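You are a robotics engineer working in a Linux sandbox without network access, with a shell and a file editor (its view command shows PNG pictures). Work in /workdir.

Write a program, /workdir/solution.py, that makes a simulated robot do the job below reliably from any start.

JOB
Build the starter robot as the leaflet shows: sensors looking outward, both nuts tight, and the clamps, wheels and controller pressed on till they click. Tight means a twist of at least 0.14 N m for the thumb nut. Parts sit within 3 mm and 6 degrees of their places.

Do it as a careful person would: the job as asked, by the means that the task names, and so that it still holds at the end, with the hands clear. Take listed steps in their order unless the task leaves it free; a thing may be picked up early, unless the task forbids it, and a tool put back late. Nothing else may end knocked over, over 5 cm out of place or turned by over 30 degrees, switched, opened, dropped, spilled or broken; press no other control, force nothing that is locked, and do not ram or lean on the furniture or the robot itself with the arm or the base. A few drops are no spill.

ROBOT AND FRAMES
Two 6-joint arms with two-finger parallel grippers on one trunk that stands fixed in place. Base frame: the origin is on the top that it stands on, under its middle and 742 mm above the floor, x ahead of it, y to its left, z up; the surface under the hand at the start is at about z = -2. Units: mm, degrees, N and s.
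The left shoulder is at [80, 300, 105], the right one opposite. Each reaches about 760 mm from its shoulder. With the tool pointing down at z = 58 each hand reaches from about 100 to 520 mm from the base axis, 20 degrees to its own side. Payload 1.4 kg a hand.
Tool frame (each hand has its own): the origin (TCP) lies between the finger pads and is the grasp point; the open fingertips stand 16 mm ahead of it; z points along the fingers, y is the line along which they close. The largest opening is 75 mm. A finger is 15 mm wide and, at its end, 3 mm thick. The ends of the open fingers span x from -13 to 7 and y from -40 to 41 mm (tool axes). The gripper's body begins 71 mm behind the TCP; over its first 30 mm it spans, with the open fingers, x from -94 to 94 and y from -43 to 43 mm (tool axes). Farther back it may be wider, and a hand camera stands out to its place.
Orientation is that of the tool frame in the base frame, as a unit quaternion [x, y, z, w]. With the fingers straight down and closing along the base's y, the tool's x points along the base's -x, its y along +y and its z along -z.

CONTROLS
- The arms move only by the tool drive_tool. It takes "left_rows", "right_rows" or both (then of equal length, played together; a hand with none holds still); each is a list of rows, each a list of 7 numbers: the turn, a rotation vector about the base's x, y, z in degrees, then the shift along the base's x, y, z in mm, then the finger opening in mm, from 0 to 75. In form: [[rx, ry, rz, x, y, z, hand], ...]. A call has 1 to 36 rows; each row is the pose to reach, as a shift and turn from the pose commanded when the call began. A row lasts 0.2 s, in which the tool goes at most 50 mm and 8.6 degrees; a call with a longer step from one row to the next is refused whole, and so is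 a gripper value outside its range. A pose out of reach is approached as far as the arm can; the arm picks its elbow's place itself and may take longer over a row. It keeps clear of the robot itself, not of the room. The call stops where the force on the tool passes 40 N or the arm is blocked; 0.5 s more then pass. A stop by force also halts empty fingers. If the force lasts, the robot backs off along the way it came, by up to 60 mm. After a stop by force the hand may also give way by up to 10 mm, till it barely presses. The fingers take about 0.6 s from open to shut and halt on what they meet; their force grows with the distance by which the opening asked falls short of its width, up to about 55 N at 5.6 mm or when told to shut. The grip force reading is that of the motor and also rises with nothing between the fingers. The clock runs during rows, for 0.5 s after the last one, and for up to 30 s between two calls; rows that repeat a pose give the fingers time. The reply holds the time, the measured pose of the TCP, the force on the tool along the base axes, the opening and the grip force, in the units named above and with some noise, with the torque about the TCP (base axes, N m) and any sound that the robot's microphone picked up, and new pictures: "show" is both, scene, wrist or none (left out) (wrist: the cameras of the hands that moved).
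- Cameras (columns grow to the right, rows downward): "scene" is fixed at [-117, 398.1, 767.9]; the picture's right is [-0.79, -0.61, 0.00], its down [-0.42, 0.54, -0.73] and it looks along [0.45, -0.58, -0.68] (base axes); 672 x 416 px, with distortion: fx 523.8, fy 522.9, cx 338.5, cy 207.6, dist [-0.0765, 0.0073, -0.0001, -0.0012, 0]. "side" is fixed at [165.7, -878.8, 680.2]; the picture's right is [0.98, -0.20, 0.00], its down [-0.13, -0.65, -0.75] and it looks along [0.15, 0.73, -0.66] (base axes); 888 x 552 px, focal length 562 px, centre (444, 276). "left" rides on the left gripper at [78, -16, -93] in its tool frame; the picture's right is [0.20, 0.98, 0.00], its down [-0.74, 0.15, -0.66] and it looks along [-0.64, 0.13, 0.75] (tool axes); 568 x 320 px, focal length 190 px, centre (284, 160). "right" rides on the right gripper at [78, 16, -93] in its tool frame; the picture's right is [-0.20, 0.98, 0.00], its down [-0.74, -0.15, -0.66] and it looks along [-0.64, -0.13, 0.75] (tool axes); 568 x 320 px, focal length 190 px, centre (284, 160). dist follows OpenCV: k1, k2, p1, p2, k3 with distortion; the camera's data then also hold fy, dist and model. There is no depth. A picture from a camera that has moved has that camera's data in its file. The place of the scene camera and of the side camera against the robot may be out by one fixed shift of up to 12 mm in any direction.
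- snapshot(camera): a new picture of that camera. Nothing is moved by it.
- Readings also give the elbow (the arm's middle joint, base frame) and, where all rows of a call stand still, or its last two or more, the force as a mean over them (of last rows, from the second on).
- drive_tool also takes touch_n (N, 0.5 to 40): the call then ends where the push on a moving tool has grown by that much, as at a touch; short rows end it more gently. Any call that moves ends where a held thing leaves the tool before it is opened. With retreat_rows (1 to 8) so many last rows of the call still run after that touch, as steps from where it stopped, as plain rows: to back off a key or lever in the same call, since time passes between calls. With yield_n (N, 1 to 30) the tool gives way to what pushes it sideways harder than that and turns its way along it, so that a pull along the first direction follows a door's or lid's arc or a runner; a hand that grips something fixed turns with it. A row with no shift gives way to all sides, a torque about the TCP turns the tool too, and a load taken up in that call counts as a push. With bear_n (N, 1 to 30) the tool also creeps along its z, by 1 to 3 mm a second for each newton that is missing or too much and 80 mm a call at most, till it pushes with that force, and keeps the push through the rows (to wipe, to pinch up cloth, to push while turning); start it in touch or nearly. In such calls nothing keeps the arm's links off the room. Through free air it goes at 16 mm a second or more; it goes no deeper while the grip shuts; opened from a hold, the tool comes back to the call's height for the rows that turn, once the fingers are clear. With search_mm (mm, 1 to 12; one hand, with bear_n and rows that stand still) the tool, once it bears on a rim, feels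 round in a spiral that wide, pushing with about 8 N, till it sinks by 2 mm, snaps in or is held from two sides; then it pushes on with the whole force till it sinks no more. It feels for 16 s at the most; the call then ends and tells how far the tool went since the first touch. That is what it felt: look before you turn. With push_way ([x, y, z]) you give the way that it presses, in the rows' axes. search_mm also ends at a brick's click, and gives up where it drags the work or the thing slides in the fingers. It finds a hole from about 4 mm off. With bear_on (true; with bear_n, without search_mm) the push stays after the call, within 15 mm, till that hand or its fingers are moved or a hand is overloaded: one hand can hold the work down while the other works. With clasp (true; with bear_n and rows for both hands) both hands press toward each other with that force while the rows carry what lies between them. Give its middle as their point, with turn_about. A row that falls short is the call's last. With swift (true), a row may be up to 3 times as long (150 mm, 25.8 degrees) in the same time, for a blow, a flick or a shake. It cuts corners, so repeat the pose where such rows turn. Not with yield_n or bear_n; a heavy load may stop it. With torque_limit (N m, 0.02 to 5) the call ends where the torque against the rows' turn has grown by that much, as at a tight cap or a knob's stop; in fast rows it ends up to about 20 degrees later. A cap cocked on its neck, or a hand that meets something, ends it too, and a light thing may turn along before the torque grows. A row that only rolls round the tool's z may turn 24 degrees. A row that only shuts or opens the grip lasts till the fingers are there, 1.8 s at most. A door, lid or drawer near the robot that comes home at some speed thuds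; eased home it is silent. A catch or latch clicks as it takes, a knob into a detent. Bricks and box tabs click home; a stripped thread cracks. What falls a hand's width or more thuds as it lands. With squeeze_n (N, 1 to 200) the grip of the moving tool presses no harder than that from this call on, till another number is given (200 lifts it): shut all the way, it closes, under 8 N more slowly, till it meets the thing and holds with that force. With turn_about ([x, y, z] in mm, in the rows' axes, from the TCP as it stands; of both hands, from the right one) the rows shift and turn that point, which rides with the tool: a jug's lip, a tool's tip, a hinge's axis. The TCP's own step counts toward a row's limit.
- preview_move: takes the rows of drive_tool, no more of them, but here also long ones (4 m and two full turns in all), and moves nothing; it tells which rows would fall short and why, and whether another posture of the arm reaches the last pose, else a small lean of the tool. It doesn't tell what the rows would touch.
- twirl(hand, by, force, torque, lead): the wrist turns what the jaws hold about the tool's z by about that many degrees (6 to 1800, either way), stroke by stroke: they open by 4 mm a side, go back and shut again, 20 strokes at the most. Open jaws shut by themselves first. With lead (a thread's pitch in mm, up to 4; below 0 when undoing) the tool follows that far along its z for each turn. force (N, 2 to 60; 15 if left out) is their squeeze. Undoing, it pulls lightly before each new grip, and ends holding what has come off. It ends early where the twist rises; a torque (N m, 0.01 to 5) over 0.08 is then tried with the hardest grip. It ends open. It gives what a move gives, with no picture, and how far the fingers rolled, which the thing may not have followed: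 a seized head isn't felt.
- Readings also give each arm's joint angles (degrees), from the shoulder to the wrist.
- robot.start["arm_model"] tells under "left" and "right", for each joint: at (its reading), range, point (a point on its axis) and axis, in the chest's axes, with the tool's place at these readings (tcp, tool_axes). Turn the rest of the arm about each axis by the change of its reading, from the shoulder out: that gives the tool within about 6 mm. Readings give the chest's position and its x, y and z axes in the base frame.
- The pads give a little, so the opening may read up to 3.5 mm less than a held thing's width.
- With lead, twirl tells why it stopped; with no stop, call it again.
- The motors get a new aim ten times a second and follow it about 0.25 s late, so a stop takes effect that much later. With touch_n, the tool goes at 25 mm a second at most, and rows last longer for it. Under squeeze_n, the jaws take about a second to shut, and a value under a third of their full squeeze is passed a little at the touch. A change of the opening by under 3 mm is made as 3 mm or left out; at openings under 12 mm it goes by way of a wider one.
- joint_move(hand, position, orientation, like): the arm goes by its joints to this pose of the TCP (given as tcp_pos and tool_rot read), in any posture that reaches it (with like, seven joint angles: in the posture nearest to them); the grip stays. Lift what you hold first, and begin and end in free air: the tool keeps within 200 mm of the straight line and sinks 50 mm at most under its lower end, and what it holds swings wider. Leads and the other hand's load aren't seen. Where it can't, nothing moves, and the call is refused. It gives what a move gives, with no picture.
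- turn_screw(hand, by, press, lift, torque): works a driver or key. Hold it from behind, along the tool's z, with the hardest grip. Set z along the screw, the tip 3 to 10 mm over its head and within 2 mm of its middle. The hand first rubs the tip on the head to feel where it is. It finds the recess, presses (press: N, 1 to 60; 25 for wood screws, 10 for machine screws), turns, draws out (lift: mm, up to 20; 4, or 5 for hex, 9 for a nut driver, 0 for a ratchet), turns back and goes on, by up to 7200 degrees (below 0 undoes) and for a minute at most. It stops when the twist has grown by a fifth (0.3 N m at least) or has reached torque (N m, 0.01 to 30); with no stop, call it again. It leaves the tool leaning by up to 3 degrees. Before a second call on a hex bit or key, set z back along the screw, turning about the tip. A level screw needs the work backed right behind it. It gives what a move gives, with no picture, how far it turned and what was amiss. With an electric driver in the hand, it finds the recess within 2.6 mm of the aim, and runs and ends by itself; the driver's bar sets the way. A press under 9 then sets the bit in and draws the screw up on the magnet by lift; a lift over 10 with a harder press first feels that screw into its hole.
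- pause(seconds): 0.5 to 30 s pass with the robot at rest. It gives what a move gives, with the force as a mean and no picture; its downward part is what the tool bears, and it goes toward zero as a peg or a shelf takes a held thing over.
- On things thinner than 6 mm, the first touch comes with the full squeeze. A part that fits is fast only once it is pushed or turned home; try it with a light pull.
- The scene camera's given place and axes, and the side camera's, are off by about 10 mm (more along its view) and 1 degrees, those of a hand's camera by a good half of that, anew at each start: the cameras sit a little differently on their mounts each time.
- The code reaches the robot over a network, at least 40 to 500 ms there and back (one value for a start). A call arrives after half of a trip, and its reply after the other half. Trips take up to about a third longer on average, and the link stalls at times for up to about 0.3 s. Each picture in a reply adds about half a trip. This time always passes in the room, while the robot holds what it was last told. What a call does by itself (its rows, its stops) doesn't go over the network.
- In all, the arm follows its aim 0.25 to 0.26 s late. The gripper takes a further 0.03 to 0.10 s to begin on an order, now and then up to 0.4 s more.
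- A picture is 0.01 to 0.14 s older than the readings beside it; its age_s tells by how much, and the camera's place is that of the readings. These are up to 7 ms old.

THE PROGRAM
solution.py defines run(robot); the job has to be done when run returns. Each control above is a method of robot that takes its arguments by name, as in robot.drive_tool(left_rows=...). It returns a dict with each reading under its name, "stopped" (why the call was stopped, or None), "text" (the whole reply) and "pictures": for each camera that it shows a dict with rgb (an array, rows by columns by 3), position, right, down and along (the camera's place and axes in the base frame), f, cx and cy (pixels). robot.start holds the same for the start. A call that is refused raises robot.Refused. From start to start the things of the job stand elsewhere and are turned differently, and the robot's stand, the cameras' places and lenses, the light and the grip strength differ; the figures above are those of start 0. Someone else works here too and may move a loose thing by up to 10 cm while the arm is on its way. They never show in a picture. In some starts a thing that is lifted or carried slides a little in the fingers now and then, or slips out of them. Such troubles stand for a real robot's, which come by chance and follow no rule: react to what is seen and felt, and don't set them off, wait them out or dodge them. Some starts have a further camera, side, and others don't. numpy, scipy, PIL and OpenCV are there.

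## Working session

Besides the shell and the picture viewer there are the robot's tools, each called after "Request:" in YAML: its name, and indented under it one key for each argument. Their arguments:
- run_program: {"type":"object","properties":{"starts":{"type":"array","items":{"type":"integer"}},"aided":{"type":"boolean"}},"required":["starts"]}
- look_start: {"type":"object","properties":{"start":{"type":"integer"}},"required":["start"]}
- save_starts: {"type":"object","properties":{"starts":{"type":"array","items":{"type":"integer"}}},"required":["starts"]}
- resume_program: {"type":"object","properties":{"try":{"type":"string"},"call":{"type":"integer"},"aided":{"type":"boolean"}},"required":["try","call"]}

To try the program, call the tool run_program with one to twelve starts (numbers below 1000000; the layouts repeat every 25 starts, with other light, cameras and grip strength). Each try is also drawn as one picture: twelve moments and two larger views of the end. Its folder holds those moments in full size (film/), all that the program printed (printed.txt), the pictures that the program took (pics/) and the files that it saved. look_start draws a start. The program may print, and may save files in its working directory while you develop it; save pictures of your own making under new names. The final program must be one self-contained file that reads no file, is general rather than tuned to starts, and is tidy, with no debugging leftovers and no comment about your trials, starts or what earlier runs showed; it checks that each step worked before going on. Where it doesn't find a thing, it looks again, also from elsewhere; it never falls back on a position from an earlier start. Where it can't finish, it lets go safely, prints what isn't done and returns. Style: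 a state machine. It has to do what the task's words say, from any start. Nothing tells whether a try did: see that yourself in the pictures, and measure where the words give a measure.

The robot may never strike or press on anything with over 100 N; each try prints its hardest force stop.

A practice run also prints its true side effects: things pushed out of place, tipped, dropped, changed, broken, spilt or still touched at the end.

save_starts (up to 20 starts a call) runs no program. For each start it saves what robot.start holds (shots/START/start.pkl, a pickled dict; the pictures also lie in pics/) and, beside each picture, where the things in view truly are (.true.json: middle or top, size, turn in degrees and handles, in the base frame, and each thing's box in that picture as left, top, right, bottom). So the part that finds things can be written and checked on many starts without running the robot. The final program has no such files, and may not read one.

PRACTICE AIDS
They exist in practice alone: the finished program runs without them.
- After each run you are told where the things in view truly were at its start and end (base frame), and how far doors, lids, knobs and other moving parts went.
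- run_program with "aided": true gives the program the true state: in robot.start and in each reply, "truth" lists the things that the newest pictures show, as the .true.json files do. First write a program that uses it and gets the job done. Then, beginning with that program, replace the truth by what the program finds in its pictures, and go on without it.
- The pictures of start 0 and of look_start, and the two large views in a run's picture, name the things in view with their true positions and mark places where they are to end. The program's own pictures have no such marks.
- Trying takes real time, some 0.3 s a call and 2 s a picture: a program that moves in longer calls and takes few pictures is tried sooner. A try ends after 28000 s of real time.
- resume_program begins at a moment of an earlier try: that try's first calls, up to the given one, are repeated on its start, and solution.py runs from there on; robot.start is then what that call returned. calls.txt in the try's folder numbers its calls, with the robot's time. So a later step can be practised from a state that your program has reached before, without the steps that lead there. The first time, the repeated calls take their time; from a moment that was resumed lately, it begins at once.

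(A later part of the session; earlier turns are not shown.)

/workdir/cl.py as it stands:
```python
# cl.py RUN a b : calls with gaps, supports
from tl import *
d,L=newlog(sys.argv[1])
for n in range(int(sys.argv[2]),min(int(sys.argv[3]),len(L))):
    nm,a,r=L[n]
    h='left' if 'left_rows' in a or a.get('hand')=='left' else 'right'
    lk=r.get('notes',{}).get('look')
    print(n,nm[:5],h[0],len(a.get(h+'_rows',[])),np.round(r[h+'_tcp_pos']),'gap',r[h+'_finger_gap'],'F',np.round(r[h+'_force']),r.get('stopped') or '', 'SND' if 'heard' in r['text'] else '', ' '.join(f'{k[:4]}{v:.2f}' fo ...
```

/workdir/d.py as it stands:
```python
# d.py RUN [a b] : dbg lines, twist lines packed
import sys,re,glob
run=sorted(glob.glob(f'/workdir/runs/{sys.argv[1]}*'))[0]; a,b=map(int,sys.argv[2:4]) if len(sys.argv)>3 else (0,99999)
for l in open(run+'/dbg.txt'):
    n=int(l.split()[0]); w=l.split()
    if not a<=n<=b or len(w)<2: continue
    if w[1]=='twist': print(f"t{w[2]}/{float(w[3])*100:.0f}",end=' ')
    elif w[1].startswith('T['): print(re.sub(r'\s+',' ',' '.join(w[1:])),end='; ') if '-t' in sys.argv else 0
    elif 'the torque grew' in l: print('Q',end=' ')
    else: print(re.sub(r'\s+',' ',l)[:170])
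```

```bash
cd /workdir; cat src/g_arms.py src/h_room.py src/ia_spotting.py
```

```text
# ------------------------------------------------------------------ moving one arm

READING_SIGNS = {"left": np.array([-1, 1, 1, 1, -1, -1]), "right": np.ones(6)}
STIFFNESS = np.array([80.0, 80, 80, 10, 10, 10])
STICKING = np.array([1.3, 1.3, 1.3, 3, 3, 3])
WIDE = 75.0


class Trouble(Exception):
    """A step did not work out."""


class Refusal(Trouble):
    """The robot refused a call."""


class Lost(Trouble):
    """A thing is not where it was thought to be."""

    def __init__(self, thing):
        super().__init__(f"the {thing.kind.name} is not where it was")
        self.thing = thing


class Unhandy(Trouble):
    """A part lies where no hand can take it."""

    def __init__(self, thing):
        super().__init__(f"no hand can take the {thing.kind.name}")
        self.thing = thing


class Awkward(Trouble):
    """The chassis stands badly for the next step."""


class Arm:
    """One arm with its readings, its camera and what it holds. Poses given to it are true ones."""

    def __init__(self, hand, world, call):
        self.hand, self.world, self.call = hand, world, call
        self.joints = self.command = self.held = self.grasp = self.first_hold = None
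        self.gap = self.opening = WIDE
        self.force, self.torque, self.free_lag = np.zeros(3), np.zeros(3), np.zeros(6)
        self.mount, self.samples, self.busy = MOUNTS[hand], [], False

    def read(self, reply):
        angles = np.array(reply[self.hand + "_joint angles"])[[0, 1, 3, 4, 5, 6]] - (0, 0, 0, 0, 90, 0)
        pose = shift(*reply[self.hand + "_tcp_pos"])
        pose[:3, :3] = Rotation.from_quat(reply[self.hand + "_tool_rot"]).as_matrix()
        pose[:3, :3] = between(forward(self.hand, angles * READING_SIGNS[self.hand]), pose, 0.4)[:3, :3]
        joints = inverse(self.hand, pose)
        if self.joints is not None and np.abs(joints - self.joints).max() > 0.3:
            self.world.travel(self.hand, np.abs(joints - self.joints).max())
        self.joints, self.gap = joints, reply[self.hand + "_finger_gap"]
        self.force = np.array(reply.get(self.hand + "_mean force", reply[self.hand + "_force"]))
        self.torque = np.array(reply[self.hand + "_torque"])

    @property
    def tool(self):
        return self.world.tool(self.hand, self.joints)

    @property
    def camera(self):
        return self.tool @ self.mount

    def joints_for(self, pose):
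        return self.world.joints(self.hand, pose)

    @property
    def lag(self):
        """By how much the soft joints trail their command."""
        return np.zeros(6) if self.command is None else self.command - self.joints

    def anchor(self):
        """Sets the command to where the arm is; where that is refused, it is taken to be there."""
        self.command = np.clip(self.joints, LOWEST + 1, HIGHEST - 1)
        pose = forward(self.hand, self.command)
        with contextlib.suppress(Refusal):
            self.call("joint_move", hand=self.hand, position=pose[:3, 3].tolist(),
                      orientation=Rotation.from_matrix(pose[:3, :3]).as_quat().tolist())

    def send(self, commands, opening=None, show=None, **options):
        """One row for each commanded posture, and more where a step is too long for one."""
        if opening is not None:
            self.opening = float(np.clip(opening, 0, WIDE))
        if self.command is None:
            self.anchor()
        steps = itertools.pairwise([self.command, *np.clip(commands, LOWEST + 0.3, HIGHEST - 0.3)])
        commands = [joints for step in steps for joints in postures_between(self.hand, *step, 49)]
        for first in range(0, len(commands), 36):
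            start, part = forward(self.hand, self.command), commands[first:first + 36]
            rows = [np.r_[apart(start, forward(self.hand, joints)), self.opening].tolist() for joints in part]
            if show and first + 36 >= len(commands):
                options["show"] = show
            self.command = None
            reply = self.call("drive_tool", **{self.hand + "_rows": rows}, **options)
            if reply["stopped"] or "out of reach" in reply["text"]:
                self.command = self.joints if "now the measured one" in reply["text"] else None
                break
            self.command = part[-1]
        return reply

    def play(self, postures, opening=None, **options):
        """Goes through the postures, leading the joints by as much as they trail now."""
        return self.send(np.add(postures, self.lag), opening, **options)

    def ease(self, lag, **options):
        """Takes back the push that has built up since the joints trailed by lag."""
        return self.send(postures_between(self.hand, self.joints + self.lag, self.joints + lag, 8), **options)

    def posture(self, pose):
        """The joints for a pose; where the arm's reach ends, the tool leans outward instead of falling short."""
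        outward = np.r_[unit(np.cross(pose[:3, 3] - BASE[self.hand], (0, 0, 1))), 0, 0, 0]
        for lean in range(30):
            joints = self.joints_for(moved(pose, lean * outward))
            if joints[2] > LOWEST[2] + 3 and joints[3] < HIGHEST[3] - 2:
                break
        return joints

    def line(self, goal, pace=20.0):
        """The postures on the straight way to goal, pace mm apart at most."""
        start = self.tool
        step = to_step(inv(start) @ goal)
        count = int(max(length(step[:3]) / min(8, pace / 2), length(step[3:]) / pace)) + 1
        return [self.posture(between(start, goal, (index + 1) / count)) for index in range(count)]

    def move(self, goal, pace=20.0, **options):
        """Goes straight to the goal, with no more lead than the joints need in free air."""
        postures, lag = self.line(goal, pace), np.clip(self.lag, self.free_lag - STICKING, self.free_lag + STICKING)
        return self.send(np.add(postures + postures[-1:] * ("show" in options), lag), **options)

    def settle(self, goal, tolerance=1.0):
        """Creeps up to the goal, again and again while the sticking joints leave the tool short of it; gives the miss."""
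        for count in range(5):
            miss = length(apart(self.tool, goal)[3:])
            if miss < tolerance or count == 4 or length(self.force) > 12:
                return miss
            self.move(goal, 3)

    def grip(self, opening, **options):
        return self.play([self.joints], opening, **options)

    def strain(self, joints, point, force, moment=(0, 0, 0)):
        """By how much to lead the soft joints so that the hand puts this force (N) and moment (N mm) on a point."""
        frames = joint_frames(self.hand, joints)
        point = carry(frames[-1] @ inv(self.world.tool(self.hand, joints)), point)
        torques = np.array([(np.cross(point - frame[:3, 3], force) + moment) @ frame[:3, axis] for frame, axis in zip(frames, AXES)])
        return torques / 1000 / STIFFNESS / RAD


# ------------------------------------------------------------------ the room that the arms have

HAND_HULL = Solid([box((-92, 13), (-50, 50), (-110, -55), DARK), box((-88, -55), (-45, 45), (-60, -45), DARK),
                   box((55, 97), (-36, 36), (-130, -82), DARK), rod(-44, 0, 36, (-250, -110), DARK, 8)])
HAND_POINTS = HAND_HULL.skeleton(12)
HAND = Kind("hand", 0, Solid(HAND_HULL.pieces + fingers(0).pieces))
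LINK = Kind("link", 0, Solid([rod(0, 0, 55, (-45, 45), DARK, 8)]))
FIXTURES = Solid([rod(0, 0, 54, (-9, 52), DARK), rod(0, 0, 43, (52, 108), DARK), rod(-5, 0, 28, (108, 700), DARK),
                  *[rod(*BASE[hand][:2], radius, heights, DARK) for hand in HANDS for radius, heights in ((42, (0, 60)), (55, (60, 170)))]])
FOOTED = Solid(FIXTURES.pieces + [box((14, 106), (BASE[hand][1] - 108, BASE[hand][1] + 108), (-5, 4), DARK) for hand in HANDS])
AMPLE, FAR = 22.0, 33.0
SURROUNDINGS = Solid([box((-2000, 2000), (200, 900), (-900, 2000), DARK), box((-2000, -680), (-90, 900), (-900, 310), DARK)])
INWARD = {"left": -1, "right": 1}
DRAWN_IN, TUCKED = (0, 102, 80), (-10, 121, 81)
SCATTER = np.array([18, 15, 15, 12, 8, 30])


def folded(swing, fold=TUCKED, roll=0.0):
    """The posture in which the shoulder, elbow and wrist take this fold."""
    return np.r_[swing, fold, 0, np.clip(roll, -45, 45)]


def link_points(hand, joints):
    """Points along the middle of an arm, from its shoulder by way of its wrist motor to its camera."""
    frames = joint_frames(hand, joints)
    marks = [*(frame[:3, 3] for frame in frames[1:4]), *carry(frames[4], [(-50, 0, 0), (0, 0, 0)]),
             *carry(frames[-1], [(-50, 0, -70), (0, 0, -25), (55, 0, -95)])]
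    return np.vstack([np.linspace(a, b, int(length(b - a) / 35) + 2) for a, b in zip(marks, marks[1:])])


@functools.lru_cache(maxsize=None)
def finger_shape(gap):
    solid = fingers(gap, padded=True)
    return solid, solid.skeleton(3)


def gap_between(one, other, pose):
    """The distance between two (solid, points) pairs, the other at pose in the frame of the one."""
    if length(carry(pose, other[0].middle) - one[0].middle) > one[0].radius + other[0].radius + FAR:
        return FAR
    return min(one[0].distance(carry(pose, other[1]), FAR), other[0].distance(carry(inv(pose), one[1]), FAR))


def paced(postures, spares):
    """Some of the closely spaced postures of a leg: more of them near its ends and where there is little room."""
    index = 0
    while index < len(postures):
        index += int(np.clip(min(min(spares[index:index + 6]) / 5, 1 + index, (len(postures) - index + 1) / 2), 1, 4))
        yield postures[index - 1]


class Room:
    """The arms and the things, and the free ways among them."""

    def __init__(self, robot):
        self.robot, self.world, self.things, self.clicked = robot, World(), [], False
        self.setbacks = self.slides = self.drags = self.stops = self.leeway = 0
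        self.dice = np.random.default_rng(0)
        self.arms = [Arm(hand, self.world, self.call) for hand in HANDS]
        self.take_in(robot.start)

    def take_in(self, reply):
        for arm in self.arms:
            arm.read(reply)
        self.clicked |= bool(re.search("click|snap", str(reply.get("heard"))))
        for arm in self.arms:
            if arm.held and arm.gap < min(arm.grasp.pinch.width - 5, 6):
                raise Lost(arm.held)
        return reply

    def call(self, control, **arguments):
        try:
            return self.take_in(getattr(self.robot, control)(**arguments))
        except self.robot.Refused as refusal:
            raise Refusal(f"{control} was refused: {refusal}")

    def other(self, arm):
        return self.arms[arm is self.arms[0]]

    def holder(self, thing):
        return next((arm for arm in self.arms if arm.held is thing), None)

    def pose(self, thing):
        arm = self.holder(thing)
        return (arm.tool if arm else self.world.pose(thing.place)) @ thing.offset

    def add(self, kind, rest, pose, spread):
        thing = Thing(kind, self.world.new_place(), rest)
        self.world.put(thing.place, pose @ inv(rest), spread)
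        self.things.append(thing)
        return thing

    def obstacles(self, *ignored):
        """The kinds and poses of the things that lie about, and of an arm that is at work."""
        obstacles = [(thing.kind, self.pose(thing)) for thing in self.things if thing not in ignored and not self.holder(thing)]
        obstacles += [(kind, pose @ shift(x, -self.leeway)) for kind, pose in obstacles
                      for x in (-self.leeway, self.leeway) if x and kind.name == "leaflet"]
        for arm in self.arms:
            if arm.busy and arm not in ignored:
                obstacles += [(HAND, arm.tool)] + [(LINK, shift(*point)) for point in link_points(arm.hand, arm.joints)[:-11:2]]
        return obstacles

    def clearance(self, arm, tool, gap, obstacles, load=None):
        """How many mm the arm has to spare with its tool at this pose; the fingers need none, the rest some."""
        table, back, hand, tips = self.world.table, inv(tool), (HAND_HULL, HAND_POINTS), finger_shape(round(gap))
        hull = carry(tool, HAND_POINTS)
        spare = [AMPLE, carry(tool, tips[0].corners)[:, 2].min() - table, hull[:, 2].min() - table - 3,
                 FIXTURES.distance(np.vstack([hull, carry(tool, tips[0].corners)]), FAR) - 6 + self.setbacks]
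        if load:
            spare.append(carry(tool @ load.offset, load.kind.solid.corners)[:, 2].min() - table)
        for kind, pose in obstacles:
            shape, tall = (kind.solid, kind.skeleton), kind.name == "leaflet"
            spare += [gap_between(tips, shape, back @ pose) - 8 * tall, gap_between(hand, shape, back @ pose) - 3 - 8 * tall]
            if tall:
                links = carry(inv(pose), link_points(arm.hand, inverse(arm.hand, tool))[7:-8])
                wall = min(SURROUNDINGS.distance(links, 80) - 45, SURROUNDINGS.distance(carry(inv(pose), hull), 80) - 15)
                spare += [kind.solid.distance(links, 80) - 50, max(wall, wall / 3)]
            if load:
                spare.append(gap_between((load.kind.solid, load.kind.skeleton), shape, inv(load.offset) @ back @ pose))
        return min(spare)

    def raised(self, arm, joints, height):
        """The posture with the tool lifted to this height."""
        pose = forward(arm.hand, joints)
        return np.clip(inverse(arm.hand, shift(z=max(height - pose[2, 3], 0)) @ pose), LOWEST + 4, HIGHEST - 4)

    def detours(self, arm, start, goal):
        """Ever more roundabout lists of postures to pass between two others."""
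        yield []
        for drawn_in in ([], *([folded(joints[0], fold, joints[5]) for joints in (start, goal)] for fold in (DRAWN_IN, TUCKED))):
            for height in (85, 110, 140):
                yield [self.raised(arm, start, height), *drawn_in, self.raised(arm, goal, height)]
        for _ in range(200):
            yield [self.raised(arm, joints + (folded(joints[0]) - joints) * self.dice.random() + self.dice.normal(0, SCATTER), 100)
                   for joints in (start, goal)]

    def route(self, arm, goal, gap):
        """Postures that lead to the posture goal through free air, with more room the farther they are from the two ends."""
        start, obstacles, ways = arm.joints, self.obstacles(arm), []

        def spare(joints):
            return self.clearance(arm, self.world.tool(arm.hand, joints), gap, obstacles, arm.held)

        ends = np.array([forward(arm.hand, joints)[:3, 3] for joints in (start, goal)])
        least = np.array([spare(start), spare(goal)]) - 1
        floor = min(8, *least) - self.setbacks
        for detour in self.detours(arm, start, goal):
            legs = [postures_between(arm.hand, a, b, 11) for a, b in itertools.pairwise([start, *detour, goal])]
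            postures = np.vstack(legs)
            spares = list(itertools.takewhile(lambda room: room >= floor, map(spare, postures)))
            if len(spares) == len(postures):
                away = np.array([length(ends - forward(arm.hand, joints)[:3, 3]) for joints in postures])
                wished = np.minimum(least + away / 2, np.maximum(least, 0) + away / 5).min(1).clip(max=18)
                shares = np.split(spares, np.cumsum([len(leg) for leg in legs]))
                ways.append(((wished - spares).max(), [joints for leg in zip(legs, shares) for joints in paced(*leg)]))
                ways.sort(key=lambda way: way[0])
                if ways[0][0] < len(ways):
                    break
        if not ways:
            raise Trouble(f"the {arm.hand} arm has no free way")
        return ways[0][1] + [goal]

    def travel(self, arm, goal, opening=None, **options):
        """Takes the arm to the posture goal; the other arm first gets out of its way, unless it is at work."""
        postures = self.route(arm, goal, max(arm.gap, opening or 0))
        if not self.other(arm).busy:
            self.make_way(self.other(arm), np.vstack([link_points(arm.hand, joints) for joints in postures]))
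        return self.follow(arm, postures, opening, **options)

    def make_way(self, arm, swept):
        """Folds the arm and swings it aside if it is near these points."""
        def distance(joints):
            return length(link_points(arm.hand, joints)[:, None] - swept).min()

        aside = [folded(swing * INWARD[arm.hand], fold) for fold in (TUCKED, DRAWN_IN) for swing in sorted(range(-120, 106, 15), key=abs)]
        for joints in sorted([arm.joints, *aside], key=lambda joints: -min(distance(joints), 215)):
            if distance(joints) > 180 and joints is arm.joints:
                return
            if distance(joints) > 180 and self.clearance(arm, self.world.tool(arm.hand, joints), arm.gap, self.obstacles(arm)) > 5:
                with contextlib.suppress(Trouble):
                    self.follow(arm, self.route(arm, joints, arm.gap))
                    return
        raise Trouble(f"the {arm.hand} arm cannot get out of the way")

    def follow(self, arm, postures, opening=None, **options):
        """Plays the postures, and goes on after a row that fell a little short."""
        goal = postures[-1]
        if (np.abs(arm.lag - arm.free_lag) > STICKING).any():
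            arm.anchor()
        for _ in range(5):
            reply = arm.play(postures + [goal] * ("show" in options), opening, **options)
            misses = np.abs(np.subtract(postures, arm.joints)).max(1)
            if reply["stopped"] or "meet" in reply["text"]:
                break
            if misses[-1] < 5 or length(apart(forward(arm.hand, arm.joints), forward(arm.hand, goal))) < 12:
                arm.free_lag = arm.lag
                return reply
            postures = postures[misses.argmin() + 1:] or [goal]
        raise Trouble(f"the {arm.hand} arm did not arrive")


# ------------------------------------------------------------------ spotting parts in a picture

GRID, FARTHEST = 1.5, 340.0


@dataclass(eq=False)
class Find:
    """A part that a picture seems to show: how it rests, its pose in the camera, and how well it fits."""
    kind: Kind
    rest: np.ndarray
    pose: np.ndarray
    fit: float
    support: float = 0.0
    hue: float = 0.0
    shown: float = 0.0
    lead: float = 0.0

    @property
    def score(self):
        return self.support + 0.5 * self.hue + 0.3 * self.fit - 0.08 * (self.rest is not SAME)

    @property
    def middle(self):
        return carry(self.pose, self.kind.solid.middle)


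class Overhead:
    """A picture redrawn on a level grid just over the table, in tones against the bare table around."""

    def __init__(self, picture, camera, table, scene, area):
        self.picture, self.camera, self.table, self.scene = picture, camera, table, scene
        steps = np.arange(-FARTHEST - 60, FARTHEST + 60, GRID)
        self.points = np.dstack(np.meshgrid(steps + camera[0, 3], steps + camera[1, 3], table + 10, indexing="ij"))
        seen = carry(inv(camera), self.points)
        pixels = picture.project(seen)
        self.rays = seen / np.maximum(seen[..., 2:], 1)
        self.area = area(self.points)
        free = picture.holds(pixels) & (length(seen) < FARTHEST + 60) & (self.area > 0.1)
        free[free] = render(scene, self.rays[free], camera[2, :3])[0] < 0
        self.free = ndimage.binary_erosion(free, iterations=2)
        tone = tones(np.maximum(picture.sample(pixels), 0))
        bare = (self.free & (length(tone[..., 1:] - 0.04) < 0.16) & (tone[..., 0] > -1.2)).astype(np.float32)[..., None]
        around = cv2.blur(tone * bare, (71, 71)) / (cv2.blur(bare, (71, 71))[..., None] + 1e-4)
        filled = np.clip(np.where(bare, tone, around) * 100 + 160, 0, 255).astype(np.uint8)
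        self.tone = tone - (cv2.medianBlur(filled, 31).astype(np.float32) - 159.5) / 100
        light = self.tone[..., 0]
        detail = cv2.GaussianBlur((light - cv2.GaussianBlur(light, None, 2)) ** 2, None, 1.5)
        hue = length(self.tone[..., 1:])
        self.oddness = (light / np.where(light > 0, 0.12, 0.3)) ** 2 + (hue / 0.09) ** 2 + np.minimum(detail / 0.035 ** 2, 4)
        self.layers = np.dstack([self.tone, np.minimum(self.oddness, 8), self.free]).reshape(-1, 5).T.astype(np.float32, order="C")

    def gain(self, cells, expected):
        """Up to 1, how much better than the bare table an expected tone explains these cells; light and gloss may alter it."""
        light, red, yellow, oddness, free = self.layers.take(cells[0] * len(self.free) + cells[1], axis=1, mode="clip")
        misfit = (((light - expected[..., 0]) / 0.42) ** 2 +
                  ((red - expected[..., 1]) ** 2 + (yellow - expected[..., 2]) ** 2) / (0.09 + 0.3 * length(expected[..., 1:])) ** 2)
        return np.clip((oddness - 2 - misfit) / 4, -0.5, 1) * free

    def shows(self, point):
        """From 0 to 1, how plainly a part at this point of the camera's frame would be seen."""
        eye, way = self.camera[:3, 3], self.camera[:3, :3] @ point
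        x, y = ((eye + way * (self.points[0, 0, 2] - eye[2]) / way[2] - self.points[0, 0])[:2] / GRID).astype(int).clip(8, len(self.free) - 8)
        return self.free[x - 8:x + 8, y - 8:y + 8].all() * np.clip((FARTHEST - length(point)) / 120, 0, 1)

    def clutter(self, points):
        """For each point, the shares of the table round it that don't look bare, and that are shown at all."""
        near = self.free & (length(self.points - self.camera[:3, 3]) < FARTHEST)
        shares = cv2.blur(np.dstack([near & (self.oddness > 4), near]).astype(np.float32), (17, 17))
        return shares[tuple(((points - self.points[0, 0])[:, :2] / GRID).astype(int).clip(0, len(near) - 1).T)].T

    def seeds(self, kind):
        """The cells round which most has the colours of this kind."""
        odd, likeness = np.nonzero(self.free & (self.oddness > 2)), np.zeros(self.free.shape, np.float32)
        likeness[odd] = np.max([self.gain(odd, tones(np.array(colour))) for colour in kind.colours], 0).clip(0)
        size = kind.solid.radius / GRID
        likeness = cv2.GaussianBlur(likeness, None, size / 3.5)
        peaks = np.argwhere((likeness == cv2.dilate(likeness, np.ones((int(size) + 4,) * 2))) & (likeness > 0.14))
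        return sorted(peaks, key=lambda cell: -likeness[tuple(cell)] * self.area[tuple(cell)] ** 2)[:kind.count + 4]

    def template(self, kind, pose, seed, stride, reach):
        """The cells near a seed that a part at this pose in the camera covers, and its tones there."""
        patch = np.clip(seed[:, None] + stride * np.mgrid[-reach:reach + 1, -reach:reach + 1].reshape(2, -1), 0, len(self.free) - 1)
        owner, _, colour = render([(kind.solid, pose)], self.rays[tuple(patch)], self.camera[2, :3])
        return patch[:, owner == 0], tones(colour[owner == 0]).astype(np.float32)

    def on_table(self, kind, rest, yaw, ray):
        """The pose in the camera of a part that rests on the table with its middle on this ray."""
        level, eye, way = turn(z=yaw) @ rest, self.camera[:3, 3], self.camera[:3, :3] @ ray
        middle = carry(level, kind.solid.middle)
        return inv(self.camera) @ shift(*(eye + way * (self.table + middle[2] - eye[2]) / way[2] - middle)) @ level

    def match(self, kind, rest, yaw, seed):
        """The best place near a seed for a part that rests and is turned like this."""
        stride = max(round(kind.solid.radius / 16), 1)
        cells, expected = self.template(kind, self.on_table(kind, rest, yaw, self.rays[tuple(seed)]), seed, stride, 18)
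        moves = np.clip(seed[:, None] + stride * np.mgrid[-5:6, -5:6].reshape(2, -1), 0, len(self.free) - 1) - seed[:, None]
        gains = self.gain(cells[:, None] + moves[..., None], expected).sum(1)
        ray = self.rays[tuple(seed + moves[:, gains.argmax()])]
        return Find(kind, rest, self.on_table(kind, rest, yaw, ray), gains.max() / (len(expected) + 10))

    def refine(self, find, seed):
        """Fits the edges of a find, and measures how far its hues agree and how much of it is shown."""
        solid = find.kind.solid
        about = restep(shift(*-carry(self.camera, find.middle)) @ self.camera @ find.pose)
        spread = np.array([1.5, 1.5, 7, solid.radius / 9, solid.radius / 9, 3])
        seen = sight(self.picture, [(solid, find.pose), *self.scene], 0, self.camera[2, :3], about * spread ** 2 @ about.T)
        find.pose, find.support = seen.pose, min(seen.support, 1.35 * seen.weakest) * seen.count / (seen.count + 4)
        cells, expected = self.template(find.kind, find.pose, seed, 1, int(1.5 * solid.radius))
        free = self.free[tuple(cells)]
        one, other = (tone[free, 1:] * np.minimum(1.5 * np.exp(tone[free, :1]), 1) for tone in (expected, self.tone[tuple(cells)]))
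        find.hue = 1 - 2 * ((one - other) ** 2).sum() / ((one ** 2).sum() + (other ** 2).sum() + 0.02 * len(one) + 1e-6)
        find.shown = free.sum() / (len(free) + 1)
        return find

    def finds(self, kind, rests):
        """The best find at each seed, with its lead over other ways in which the part might lie there."""
        for seed in self.seeds(kind):
            peaks = []
            for rest in rests:
                ring = [self.match(kind, rest, yaw, seed) for yaw in np.arange(0, kind.period(rest), 15)]
                top = np.argmax([find.fit for find in ring])
                tops = [find for index, find in enumerate(ring) if find.fit >= max(ring[index - 1].fit, ring[index + 1 - len(ring)].fit)]
                if ring[top].fit > 0.12:
                    peaks += {*sorted(tops, key=lambda find: -find.fit)[:3], ring[top - len(ring) // 2]}
            peaks.sort(key=lambda find: -find.fit)
            if max((self.refine(find, seed).support for find in peaks[:2 * len(rests)]), default=0) > 0.15:
                peaks = peaks[:2 * len(rests)] + [self.refine(find, seed) for find in peaks[2 * len(rests):]]
                best, *others = sorted(peaks, key=lambda find: -find.score)
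                rivals = [find.score for find in others if kind.turned(inv(best.pose) @ find.pose) > 25]
                best.lead = min(best.score - max(rivals, default=0), 0.3)
                yield best
```

```bash
cd /workdir; cat src/c_shapes.py; cat dev/aid.py dev/rec.py exp/b2.py exp/lim.py exp/far.py
```

```text
# ------------------------------------------------------------------ the shapes of the kit, as they lie on the table

BLUE, NAVY, GREEN, JADE, RED = (0.28, 0.53, 1.02), (0.27, 0.3, 0.62), (0.2, 0.72, 0.36), (0.36, 0.84, 0.5), (1.1, 0.2, 0.24)
ORANGE, YELLOW, BRASS, BRONZE = (1.25, 0.62, 0.22), (1.3, 1.05, 0.2), (1.0, 0.74, 0.26), (0.62, 0.47, 0.17)
WHITE, CREAM, STEEL, GLINT = (1.3, 1.3, 1.3), (1.25, 1.23, 1.15), (0.9, 0.9, 0.92), (1.9, 1.9, 1.9)
GREY, DARK, BLACK, SPOKES = (0.62, 0.62, 0.6), (0.33, 0.33, 0.35), (0.24, 0.23, 0.24), (1.25, 0.98, 0.85)

PLATE = 12.2
AXLE = 27.6
POSTS = ((26.1, 6.6), (-26.1, 6.6), (33.05, 48.7), (-33.05, 48.7))
SLOTS = (shift(0, -52.55), shift(32.05, -42.5) @ turn(z=45), shift(-32.05, -42.5) @ turn(z=-45))
ALONG_X = turn(y=90)

CHASSIS = Solid(paired([rod(*POSTS[2], 5, (0, PLATE - 3.5), DARK, 6)]) + placed(shift(z=PLATE), [
    prism([(-45.9, 59.5), (-45.9, -43.5), (-29.9, -59.5), (29.9, -59.5), (45.9, -43.5), (45.9, 59.5)], (-3.5, 0), BLUE),
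    box((-5.75, 5.75), (AXLE - 11.05, AXLE + 11.05), (0, 9.5), BLUE),
    *placed(shift(y=-17.45), rim(22.5, 11.5, 2.3, (0, 4.3), BLUE)),
    *[piece for slot in SLOTS for piece in placed(slot, rim(7.2, 2.75, 2.6, (0, 7.9), BLUE))],
    *paired([*[box(xs, (AXLE + side * 8.4, AXLE + side * 11.15), (0, 6.8), BLUE)
               for xs in ((5.75, 16.4), (31.6, 45.5)) for side in (-1, 1)],
             box((42.4, 45.5), (AXLE - 8.4, AXLE + 8.4), (0, 5.1), BLUE),
             rod(*POSTS[0], 2.4, (0, 29), STEEL, 10), cone(*POSTS[0], (2.4, 1.3), (29, 31), STEEL, 10),
             rod(*POSTS[2], 2.4, (0, 35), STEEL, 10), cone(*POSTS[2], (2.4, 1.5), (35, 37.3), STEEL, 10)])]))
MOTOR = Solid(placed(shift(z=8) @ ALONG_X, [
    box((-7.2, 7.2), (-7.2, 7.2), (-18.2, -16.2), BLACK), box((-7.5, 7.5), (-7.5, 7.5), (-16.2, 3.4), STEEL),
    box((-8, 8), (-8, 8), (3.4, 18.1), BRASS), rod(0, 0, 1.4, (18.1, 33), GLINT, 8)]))
CLAMP = Solid([box((-9.4, -6.5), (-11.45, 11.45), (0, 13.8), ORANGE),
               *[box((-6.5, 9.4), (side * 8.35, side * 11.45), (0, 13.8), ORANGE) for side in (-1, 1)]])
WHEEL = Solid(placed(shift(z=24) @ ALONG_X, [
    rod(0, 0, 20, (-5.4, 5.4), BLACK, 24), rod(0, 0, 16, (-5.9, 0), CREAM, 24), rod(0, 0, 16, (0, 5.9), SPOKES, 24),
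    rod(0, 0, 2.8, (-5.92, -5.9), DARK, 12)]))
HUB = np.array([carry(shift(5.9, 0, 24) @ turn(x=angle), (0, 0, radius)) for radius in (7, 11) for angle in range(0, 360, 6)])
BATTERY = Solid([box((-21.9, 21.9), (-11, 11), (0, 15), YELLOW), box((-17, 17), (-8, 8), (15, 15.02), WHITE)])
SENSOR = Solid([box((-7, 7), (-2.5, 2.5), (0, 8), BLACK), box((-9, 9), (-3.9, 3.9), (8, 28), BLACK),
                box((-8.8, 8.8), (3.9, 4.1), (8.2, 27.8), GREEN),
                *ball(4.5, -5.9, 18.6, 3.4, RED), *ball(-4.5, -5.9, 18.6, 3.4, WHITE)])
SPACER = Solid([rod(0, 0, 6, (0, 23.9), CREAM), rod(0, 0, 2.9, (23.9, 23.92), GREY, 12)])
DECK = Solid([box((-41.9, 41.9), (-27.9, 27.9), (12, 14), JADE), prism([(-5.5, -20.2), (0, -26.8), (5.5, -20.2)], (14, 14.02), WHITE),
              *paired([box((4.8, 10.4), (-17.3, 17.5), (14, 21.6), BLACK), box((21.6, 32.1), (-6.8, 5.2), (14, 15.5), DARK),
                       rod(37.2, -2, 2.5, (14, 19.6), STEEL, 10),
                       *[rod(x, y - AXLE, radius, (14, top), colour, 12) for x, y in POSTS[::2]
                         for radius, top, colour in ((4.85, 14.02, BRONZE), (2.8, 14.04, GREY))]])])
NUT = Solid([rod(0, 0, 5.8, (0, 5.6), BRONZE), rod(0, 0, 11, (5.6, 15), BRASS, 20), rod(0, 0, 2.5, (15, 15.02), BLACK, 12)])
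CONTROLLER = Solid([box((-10.5, 10.5), (-19, 19), (8.3, 9.9), NAVY), box((-7, 7), (-13, 5.1), (9.9, 18.8), STEEL),
                    box((-4, 4), (13.7, 19.5), (9.9, 12.9), WHITE),
                    *paired([box((7, 8.1), (-16.1, 14.2), (0, 5.9), BRONZE), box((6.4, 8.8), (-16.1, 14.3), (5.9, 8.3), BLACK)])])
STRIP = Solid([box((-70, 70), (-18, 18), (0, 2), WHITE),
               *[piece for x in (-52, 0, 52) for piece in placed(shift(x), rim(7.8, 3, 2.6, (2, 8), WHITE))]])
WHEEL_STAND = Solid([box((-18, 18), (-24, 24), (0, 3), WHITE), box((-9, 9), (-16, 16), (3, 12), WHITE)])
DECK_STAND = Solid([rod(0, 0, 42, (0, 12), WHITE)])
LEAFLET = Solid([(np.array([[(x, 0, 0), (x, 190, 0), (x, 152, 264)] for x in (-214, 214)], float), CREAM)])

# ------------------------------------------------------------------ the gripper, in the tool's frame

MOUNTS = {"left": to_pose([-34.2, -28.0, 74.85, 78.2, -15.5, -92.3]), "right": to_pose([-29.45, -36.05, 96.8, 78.8, 15.9, -93.4])}
FINGER_RINGS = np.array([[(front, inner, z), (front - 0.04 * (outer - inner), outer, z), (back, outer, z), (back, inner, z)]
                         for z, front, back, inner, outer in ((16, 6.15, -5.05, -0.1, 2.85), (-10.9, 6.58, -30.07, 0.85, 7.4),
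                                                              (-53.1, 7.18, -69.32, 4.1, 24.9), (-60.9, 7.29, -76.57, 4.7, 24.85))])
FINGER_PADDING = np.dstack([np.outer((-1.6, -8, -8, -8), (0, 0, 1, 1)), np.outer((0, 2.2, 0, 0), (0, 1, 1, 0)), np.zeros((4, 4))])


def fingers(gap, padded=False):
    rings = FINGER_RINGS + padded * FINGER_PADDING
    finger = placed(shift(y=gap / 2), [(rings[index:index + 2], DARK) for index in range(3)])
    return Solid(finger + placed(np.diag([1.0, -1, 1, 1]), finger))


def housing(hand, gap):
    side = 1 if hand == "left" else -1
    return Solid([box((-88, -6), (-48, 48), (-100, -63), DARK),
                  box((-18, 13), (side * (gap / 2 + 29), side * (gap / 2 - 30)), (-75, -55), DARK)])


np.set_printoptions(precision=1,suppress=True,linewidth=200)
TRUE={'robot chassis':('chassis',0),'motor clamp':('clamp',180),'wall sensor':('sensor',0),'drive wheel':('wheel',197),'spacer':('spacer',0),'thumb nut':('nut',0),'yellow battery':('battery',0),'deck board':('deck',0),'square motor':('motor',0)}
def note(**k): REC.log[-1][2].setdefault('notes',{}).update(k)
def N(): return len(REC.log)-1
_look=Watcher.look
def look(self,arm,reply,*wanted):
    s=_look(self,arm,reply,*wanted)
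    note(**{'look':(arm.hand,arm.gap,arm.mount,[(t.kind.name,inv(arm.camera)@self.pose(t),s.get(t)) for t in self.things])})
    return s
Watcher.look=look
def from_truth(w,robot):
    for t in robot.start['truth']:
        if t['name'] in TRUE:
            n,y=TRUE[t['name']]; k=KINDS[n]
            th=w.add(k,SAME,shift(*t['centre'][:2])@turn(z=t['yaw']+y)@shift(*-k.solid.middle[:2]),(1,1,12 if n=='wheel' else 2))
            if n=='chassis': w.chassis=th
    for arm in w.arms:
        w.find_mount(arm,[(Picture(robot.start['pictures'][arm.hand]),arm.gap,arm.camera[2,:3])])
def extra(reply):
    return ' | '.join(l for l in reply['text'].split('\n') if not re.match(r'clock|left_|right_|chest|\w+ joints allow|truth|pictures|stops so far',l))[:260]
NAMES={k:v[0] for k,v in TRUE.items()}
_scan=Surveyor.scan
def scan(self,arm,reply):
    _scan(self,arm,reply)
    note(**{'look':(arm.hand,arm.gap,arm.mount,[(t.kind.name,inv(arm.camera)@self.pose(t),None) for t in self.things])})
Surveyor.scan=scan
def report(w):
    T=[e[2]['truth'] for e in REC.log if 'truth' in e[2]]; out=[]
    for t in (T[-1] if T else []):
        if t['name'] not in NAMES: continue
        e=min([(length(w.middle(th)[:2]-t['centre'][:2])) for th in w.all_of(KINDS[NAMES[t['name']]])],default=999)
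        out.append(f"{e:.0f}" if e<12 else f"{NAMES[t['name']]}{t['centre'][:2]}:{e:.0f}")
    print('err',*out,'| lack',[k.name for k in w.lacking([k for k in KINDS.values() if k.colours])],'unsure',[(t.kind.name,w.middle(t)[:2].round().tolist()) for t in w.things if w.loose(t) and not t.sure],'table',round(w.world.table,1))


LOG=open('dbg.txt','w') if __name__!='solution' and 'newlog' not in globals() else None
def log(*a):
    if a[0]: print(N(),*a,file=LOG,flush=True)
def tilts(sts): return [round(np.arcsin((s.station.pose@s.twin@s.grasp.tool)[2,0])/RAD) for s in sts if hasattr(s.station,'pose')]
_take=Room.take_in
def take_in(self,reply):
    if N() and extra(reply): log('   >',extra(reply))
    return _take(self,reply)
Room.take_in=take_in
def snapshot(w):
    idx=lambda x,xs:next((i for i,y in enumerate(xs) if y is x),None)
    return dict(state=w.world.state,cov=w.world.cov,unseen=w.unseen,upset=[k.name for k in w.upset],
      things=[(t.kind.name,t.place,t.offset,idx(t.offset,t.kind.rests),idx(t.seat,SEATS),t.belief,t.lead,t.home,t in w.things,idx(w.holder(t),w.arms),t.screwed) for t in w.things+[f for f in w.fitted if f not in w.things]],
      arms=[(a.mount,a.command,a.opening,a.first_hold,a.held and idx(a.grasp,a.held.kind.grasps)) for a in w.arms])
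def save(w):
    pickle.dump(snapshot(w),open(f'state_{N()}.pkl','wb')); note(world=(w.world.state,None,[(t.kind.name,t.place,t.offset) for t in w.things]))
def restore(w,s):
    w.world.state,w.world.cov,w.unseen,w.upset=s['state'],s['cov'],s['unseen'],{KINDS[k] for k in s['upset']}
    w.things=[]
    for k,p,o,r,se,b,l,h,known,arm,*more in s['things']:
        t=Thing(KINDS[k],p,o if r is None else KINDS[k].rests[r],None if se is None else SEATS[se],b,l,h,*more)
        if known: w.things.append(t)
        if t.seat: w.fitted.append(t)
        if t.seat and h: t.offset=t.seat.pose
        if arm is not None: w.arms[arm].held=t
    w.leaflet=w.all_of(KINDS['leaflet'])[0]; w.views*=6
    for a,v in zip(w.arms,s['arms']):
        a.mount,a.command,a.opening,a.first_hold,g=v; a.samples*=6
        if a.held: a.grasp=a.held.kind.grasps[g]
STATES=[]
def resume(w):
    if STATES: restore(w,min(STATES,key=lambda s:sum(np.abs(v[1]-a.joints).sum() if v[1] is not None else 5 for v,a in zip(s['arms'],w.arms))))
    return bool(STATES)
def where(e): return [(f.name,f.lineno) for f in traceback.extract_tb(e.__traceback__)][1:5]
def truth(w,thing,stance=None):
    seat=stance.station.seat if stance else thing.seat
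    T=next((e[2]['truth'] for e in REC.log[::-1] if 'truth' in e[2]),[]); c=[t for t in T if t['name']=='robot chassis']
    if not c: return ''
    c=c[0]; C=inv(shift(*c['centre'])@turn(z=c['yaw'])@shift(z=-24.5)); want=carry(seat.pose,seat.kind.solid.middle)
    o=[(carry(C,t['centre'])-want,t['tilt']) for t in T if NAMES.get(t['name'],t['name'].split()[-1])==thing.kind.name or thing.kind.name in t['name']]
    o=min(o,key=lambda e:length(e[0]),default=None)
    return f"T{c['centre']}{c['yaw']:.0f}/{c['tilt']} ".replace('.0','')+(f"{o[0].round().astype(int)}/{o[1]}" if o and length(o[0])<60 else '-')


class Stop(Exception):
    def __init__(s,w,*a): save(w)




import pickle, time, traceback
class Rec:
    def __init__(s, robot):
        s.r=robot; s.start=robot.start
        for h in ('left','right'):
            if h not in s.start['pictures']: s.start['pictures'][h]=robot.snapshot(camera=h)['pictures'][h]
        s.Refused=robot.Refused; s.log=[]; s.keep('start',{},robot.start)
    def keep(s,name,args,r):
        d={k:v for k,v in r.items() if k!='pictures'}
        d['pictures']={c:{k:v for k,v in p.items() if k!='rgb'} for c,p in r.get('pictures',{}).items()}
        s.log.append((name,args,d))
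    def __getattr__(s,name):
        def f(**a):
            try: r=getattr(s.r,name)(**a)
            except s.Refused as e:
                s.log.append((name,a,{'refused':str(e)})); raise
            s.keep(name,a,r); return r
        return f
def run(robot):
    global REC
    REC=Rec(robot)
    try: main(REC)
    except Exception as e: print("CRASH",repr(e)[:150],[(f.name,f.lineno) for f in traceback.extract_tb(e.__traceback__)][-5:])
    finally: pickle.dump(REC.log,open('log.pkl','wb'))
def main(robot):
    w=Builder(robot)
    c=[t['centre'][:2] for t in robot.start.get('truth',[]) if 'chassis' in t['name']]
    if c and any(length(np.subtract(c[0],p))<3 for p in globals().get('LATE',[])):
        SEATS[:]=[s for s in SEATS if s.kind.name not in ('motor','clamp','wheel','sensor')]
    w.build(w.choose if resume(w) else w.orient)
    print('home',sum(t.home for t in w.fitted),'of',len(SEATS),'calls',N())
_choose=Builder.choose
def choose(s): return _choose(s) if N()<LIMIT else save(s)
Builder.choose=choose
LIMIT=120
class Far(Builder):
    near=(); f=True
    def all_of(s,kind): return [t for t in super().all_of(kind) if not (s.f and t in s.near)]
    def plain(s,fn,*a):
        s.f=False
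        try: return fn(*a)
        finally: s.f=True
    def scan(s,*a): return s.plain(super().scan,*a)
    def deliver(s):
        if s.putting.station.seat:
            log('WOULD FIT',s.part.kind.name); s.put_aside(); return None
        return super().deliver()
    def finish(s): log('GAVE UP')
def main(robot):
    w=Far(robot); w.orient(); ALL=list(SEATS)
    r=lambda t:min(length(w.middle(t)[:2]-BASE[h][:2]) for h in HANDS)
    far=[t for t in sorted(w.things,key=r) if t.kind.pinches and r(t)>660]
    tips=[] if far else [next(t for t in sorted(w.things,key=lambda t:abs(r(t)-350)) if t.kind.name==k) for k in TIP[int(robot.start['left_tcp_pos'][0]*10)%len(TIP)]]
    for t in far+tips:
        if N()>330: break
        log('TARGET',t.kind.name,round(r(t))); w.near=(); w.near=[o for o in w.all_of(t.kind) if o is not t]
        SEATS[:]=[s for s in ALL if s.kind is t.kind]; w.setbacks=w.drags=0
        if t in tips:
            try:
                st=w.stance_at(t.kind,w.pose(t),t); w.pick(t,st); put=w.plan_rest(st.arm)
                w.travel(st.arm,st.arm.joints_for(shift(z=60)@put.station.pose@put.twin@inv(t.offset)@turn(y=-30)))
                st.arm.held=None; st.arm.grip(60); st.arm.held=t; st.arm.grip(0)
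            except Trouble as e: w.trouble=e; log('DROPPED',repr(e)); w.build(w.recover); continue
        w.build(w.choose)
TIP=[('sensor','spacer','nut'),('wheel','battery','clamp'),('controller','motor','sensor')]
```

```bash
cd /workdir; cat t_cl.py; for r in runs/045_*; do echo $r; grep -h -A14 "plan sensor" $r/dbg.txt | grep -E "pushed|fitted sensor" | awk '{ if ($2=="pushed") {n=split($0,a,"]"); split(a[1],b," "); printf " %s@%s>%s", b[length(b)], substr(a[2],2,2), substr(a[3],length(a[3])-2)} else printf " {%s %s}|", $4,$5}'; echo; done
```

```text
import glob,re,sys
kind=sys.argv[2]
for f in sorted(glob.glob(f'runs/{sys.argv[1]}/dbg.txt')):
    L=open(f).read().split('\n'); cur=None
    for l in L:
        l=re.sub(r'\s+',' ',l).replace('[ ','[')
        if ' plan ' in l: cur=[l] if f'plan {kind}' in l else None
        elif cur is not None:
            cur.append(l)
            if 'fitted' in l or 'not go in' in l or 'in the way' in l:
                ab=[x for x in cur if ' above ' in x]; ins=[x for x in cur if ' in [' in x or 'pushed' in x]
                if not ins: cur=None; continue
                g=lambda x:' '.join(re.findall(r'\[([^\]]*)\]',x)[0].split()[3:])+' T '+x.split('[')[-1]
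                p=cur[0].split()
                print(f.split('/')[1][4:],p[0],p[4][0],cur[0].split('[')[-1][:-1],'att',len(ab),'sw',sum('wiggled' in x for x in cur),'| first',g(ab[0]),'| last',g(ins[-1]),'|',' '.join(l.split()[1:5])[:26]); cur=None
runs/045_start1
 1.@15>0 1 {True 1.3}| 3.2@15>0 3 -0.2@20> -1 {True 0.6}| 3.2@15>  2 -0.1@20> -1 {True 0.4}|
runs/045_start10
 1.8@15>0 1 0.3@20> -1 {True 0.4}| -0.3@15> -1 {True 0.2}| 4.6@15>  3 0.6@20> -1 {True 0.4}|
runs/045_start11
 4.2@15>0 3 -0.1@20> -1 {True 0.1}| 3.5@15>1 3 -0.4@20> -1 {True 0.9}| 2.1@15>0 3 0.6@20>1 0 {True -1.1}|
runs/045_start12
 -0.2@15> -1 {True 1.4}| -1.5@15> -1 {True 0.2}| -0.6@15> -1 {True -1.1}|
runs/045_start15
 2.2@15>1 2 0.5@20>0 0 {True 0.1}| -1.4@15>1 0 {True -1.2}|
runs/045_start16
 3.2@15>  3 0.1@20>  0 {True -0.5}| 2.8@15>1 2 0.7@20>0 0 {True -1.5}| 1.3@15>1 3 {True 2.8}|
runs/045_start17
 3.6@15>  2 0.7@20> -1 {True 1.3}| 3.9@15>0 3 -0.8@20> -1 {True 0.2}| -0.4@15> -1 {True -0.7}|
runs/045_start18
 -0.1@15> -1 {True -0.9}| 5.2@15>0 3 5.@20>0 3 4.8@27>  2 2.2@15>0 2 0.@20> -1 {True -0.2}|
runs/045_start21
 0.4@15>  0 {True 1.0}| 0.3@15>1 2 {True 0.8}| 0.4@15>1 0 {True 1.4}|
runs/045_start23
 -0.9@15>0 0 {True 0.8}| -0.1@15>1 0 {True -0.7}| -0.2@15>  0 {True 0.3}|
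runs/045_start3
 3.1@15>0 2 -0.4@20> -1 {True -0.8}| 3.8@15>1 2 0.6@20> -1 {True 0.8}| 0.7@15> -1 {True 0.8}|
runs/045_start5
 1.5@15>0 1 {True 1.9}| 2.5@15>1 4 0.1@20>0 0 {True -1.5}| 3.5@15>1 3 0.3@20>0 0 {True 0.1}|
```

```bash
cd /workdir; for k in battery sensor spacer deck; do echo $k $(grep -h "fitted $k" runs/04[0-5]_*/dbg.txt | awk '{print $5}' | sort -n | awk '{a[NR]=$1} END {printf "n=%d  ", NR; for(i=1;i<=6;i++) printf "%s ",a[i]; printf " ... "; for(i=NR-9;i<=NR;i++) printf "%s ",a[i]}'); done; python3 d.py 045_start17 0 12; python3 cl.py 045_start17 1 6
```

```text
battery n=25 -1.5 -1.4 -1.4 -1.4 -1.4 -1.3 ... -0.2 -0.0 0.1 0.2 0.2 0.2 0.3 0.3 0.5 0.5
sensor n=58 -1.5 -1.5 -1.4 -1.2 -1.2 -1.1 ... 1.3 1.3 1.4 1.4 1.8 1.9 2.0 2.8 3.3 3.7
spacer n=100 -1.7 -1.6 -1.6 -1.5 -1.4 -1.4 ... 0.6 0.6 0.7 0.7 0.7 0.7 0.8 1.1 1.2 1.2
deck n=25 -0.8 -0.7 -0.5 -0.4 -0.4 -0.3 ... 0.8 0.8 1.1 1.3 1.5 1.6 1.8 1.9 2.5 4.9
3 > the right forearm leant on something, up to 15 N | stopped in row 10 (right hand): the arm was blocked; the commanded pose is now the measured one 
3 TROUBLE Trouble('the right arm did not arrive') [('orient', 2450), ('leave_leaflet', 1523), ('follow', 1143)] 
7 plan motor 12 left [320.5 244.5] [215.6 110.2] [11, 11] 
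1 joint r 0 [ 310. -298.  182.] gap 74.9 F [ 0. -0. -0.]   
2 drive r 5 [ 265. -328.  183.] gap 13.7 F [0. 0. 0.]   
3 drive r 10 [ 190. -323.  112.] gap 13.7 F [0. 1. 0.] stopped in row 10 (right hand): the arm was blocked; the commanded pose is now the measured one  
4 joint l 0 [398. 296. 122.] gap 74.9 F [-0.  0. -1.]   
5 drive l 12 [469. 300. 105.] gap 14.0 F [ 0. -1.  0.]   
```

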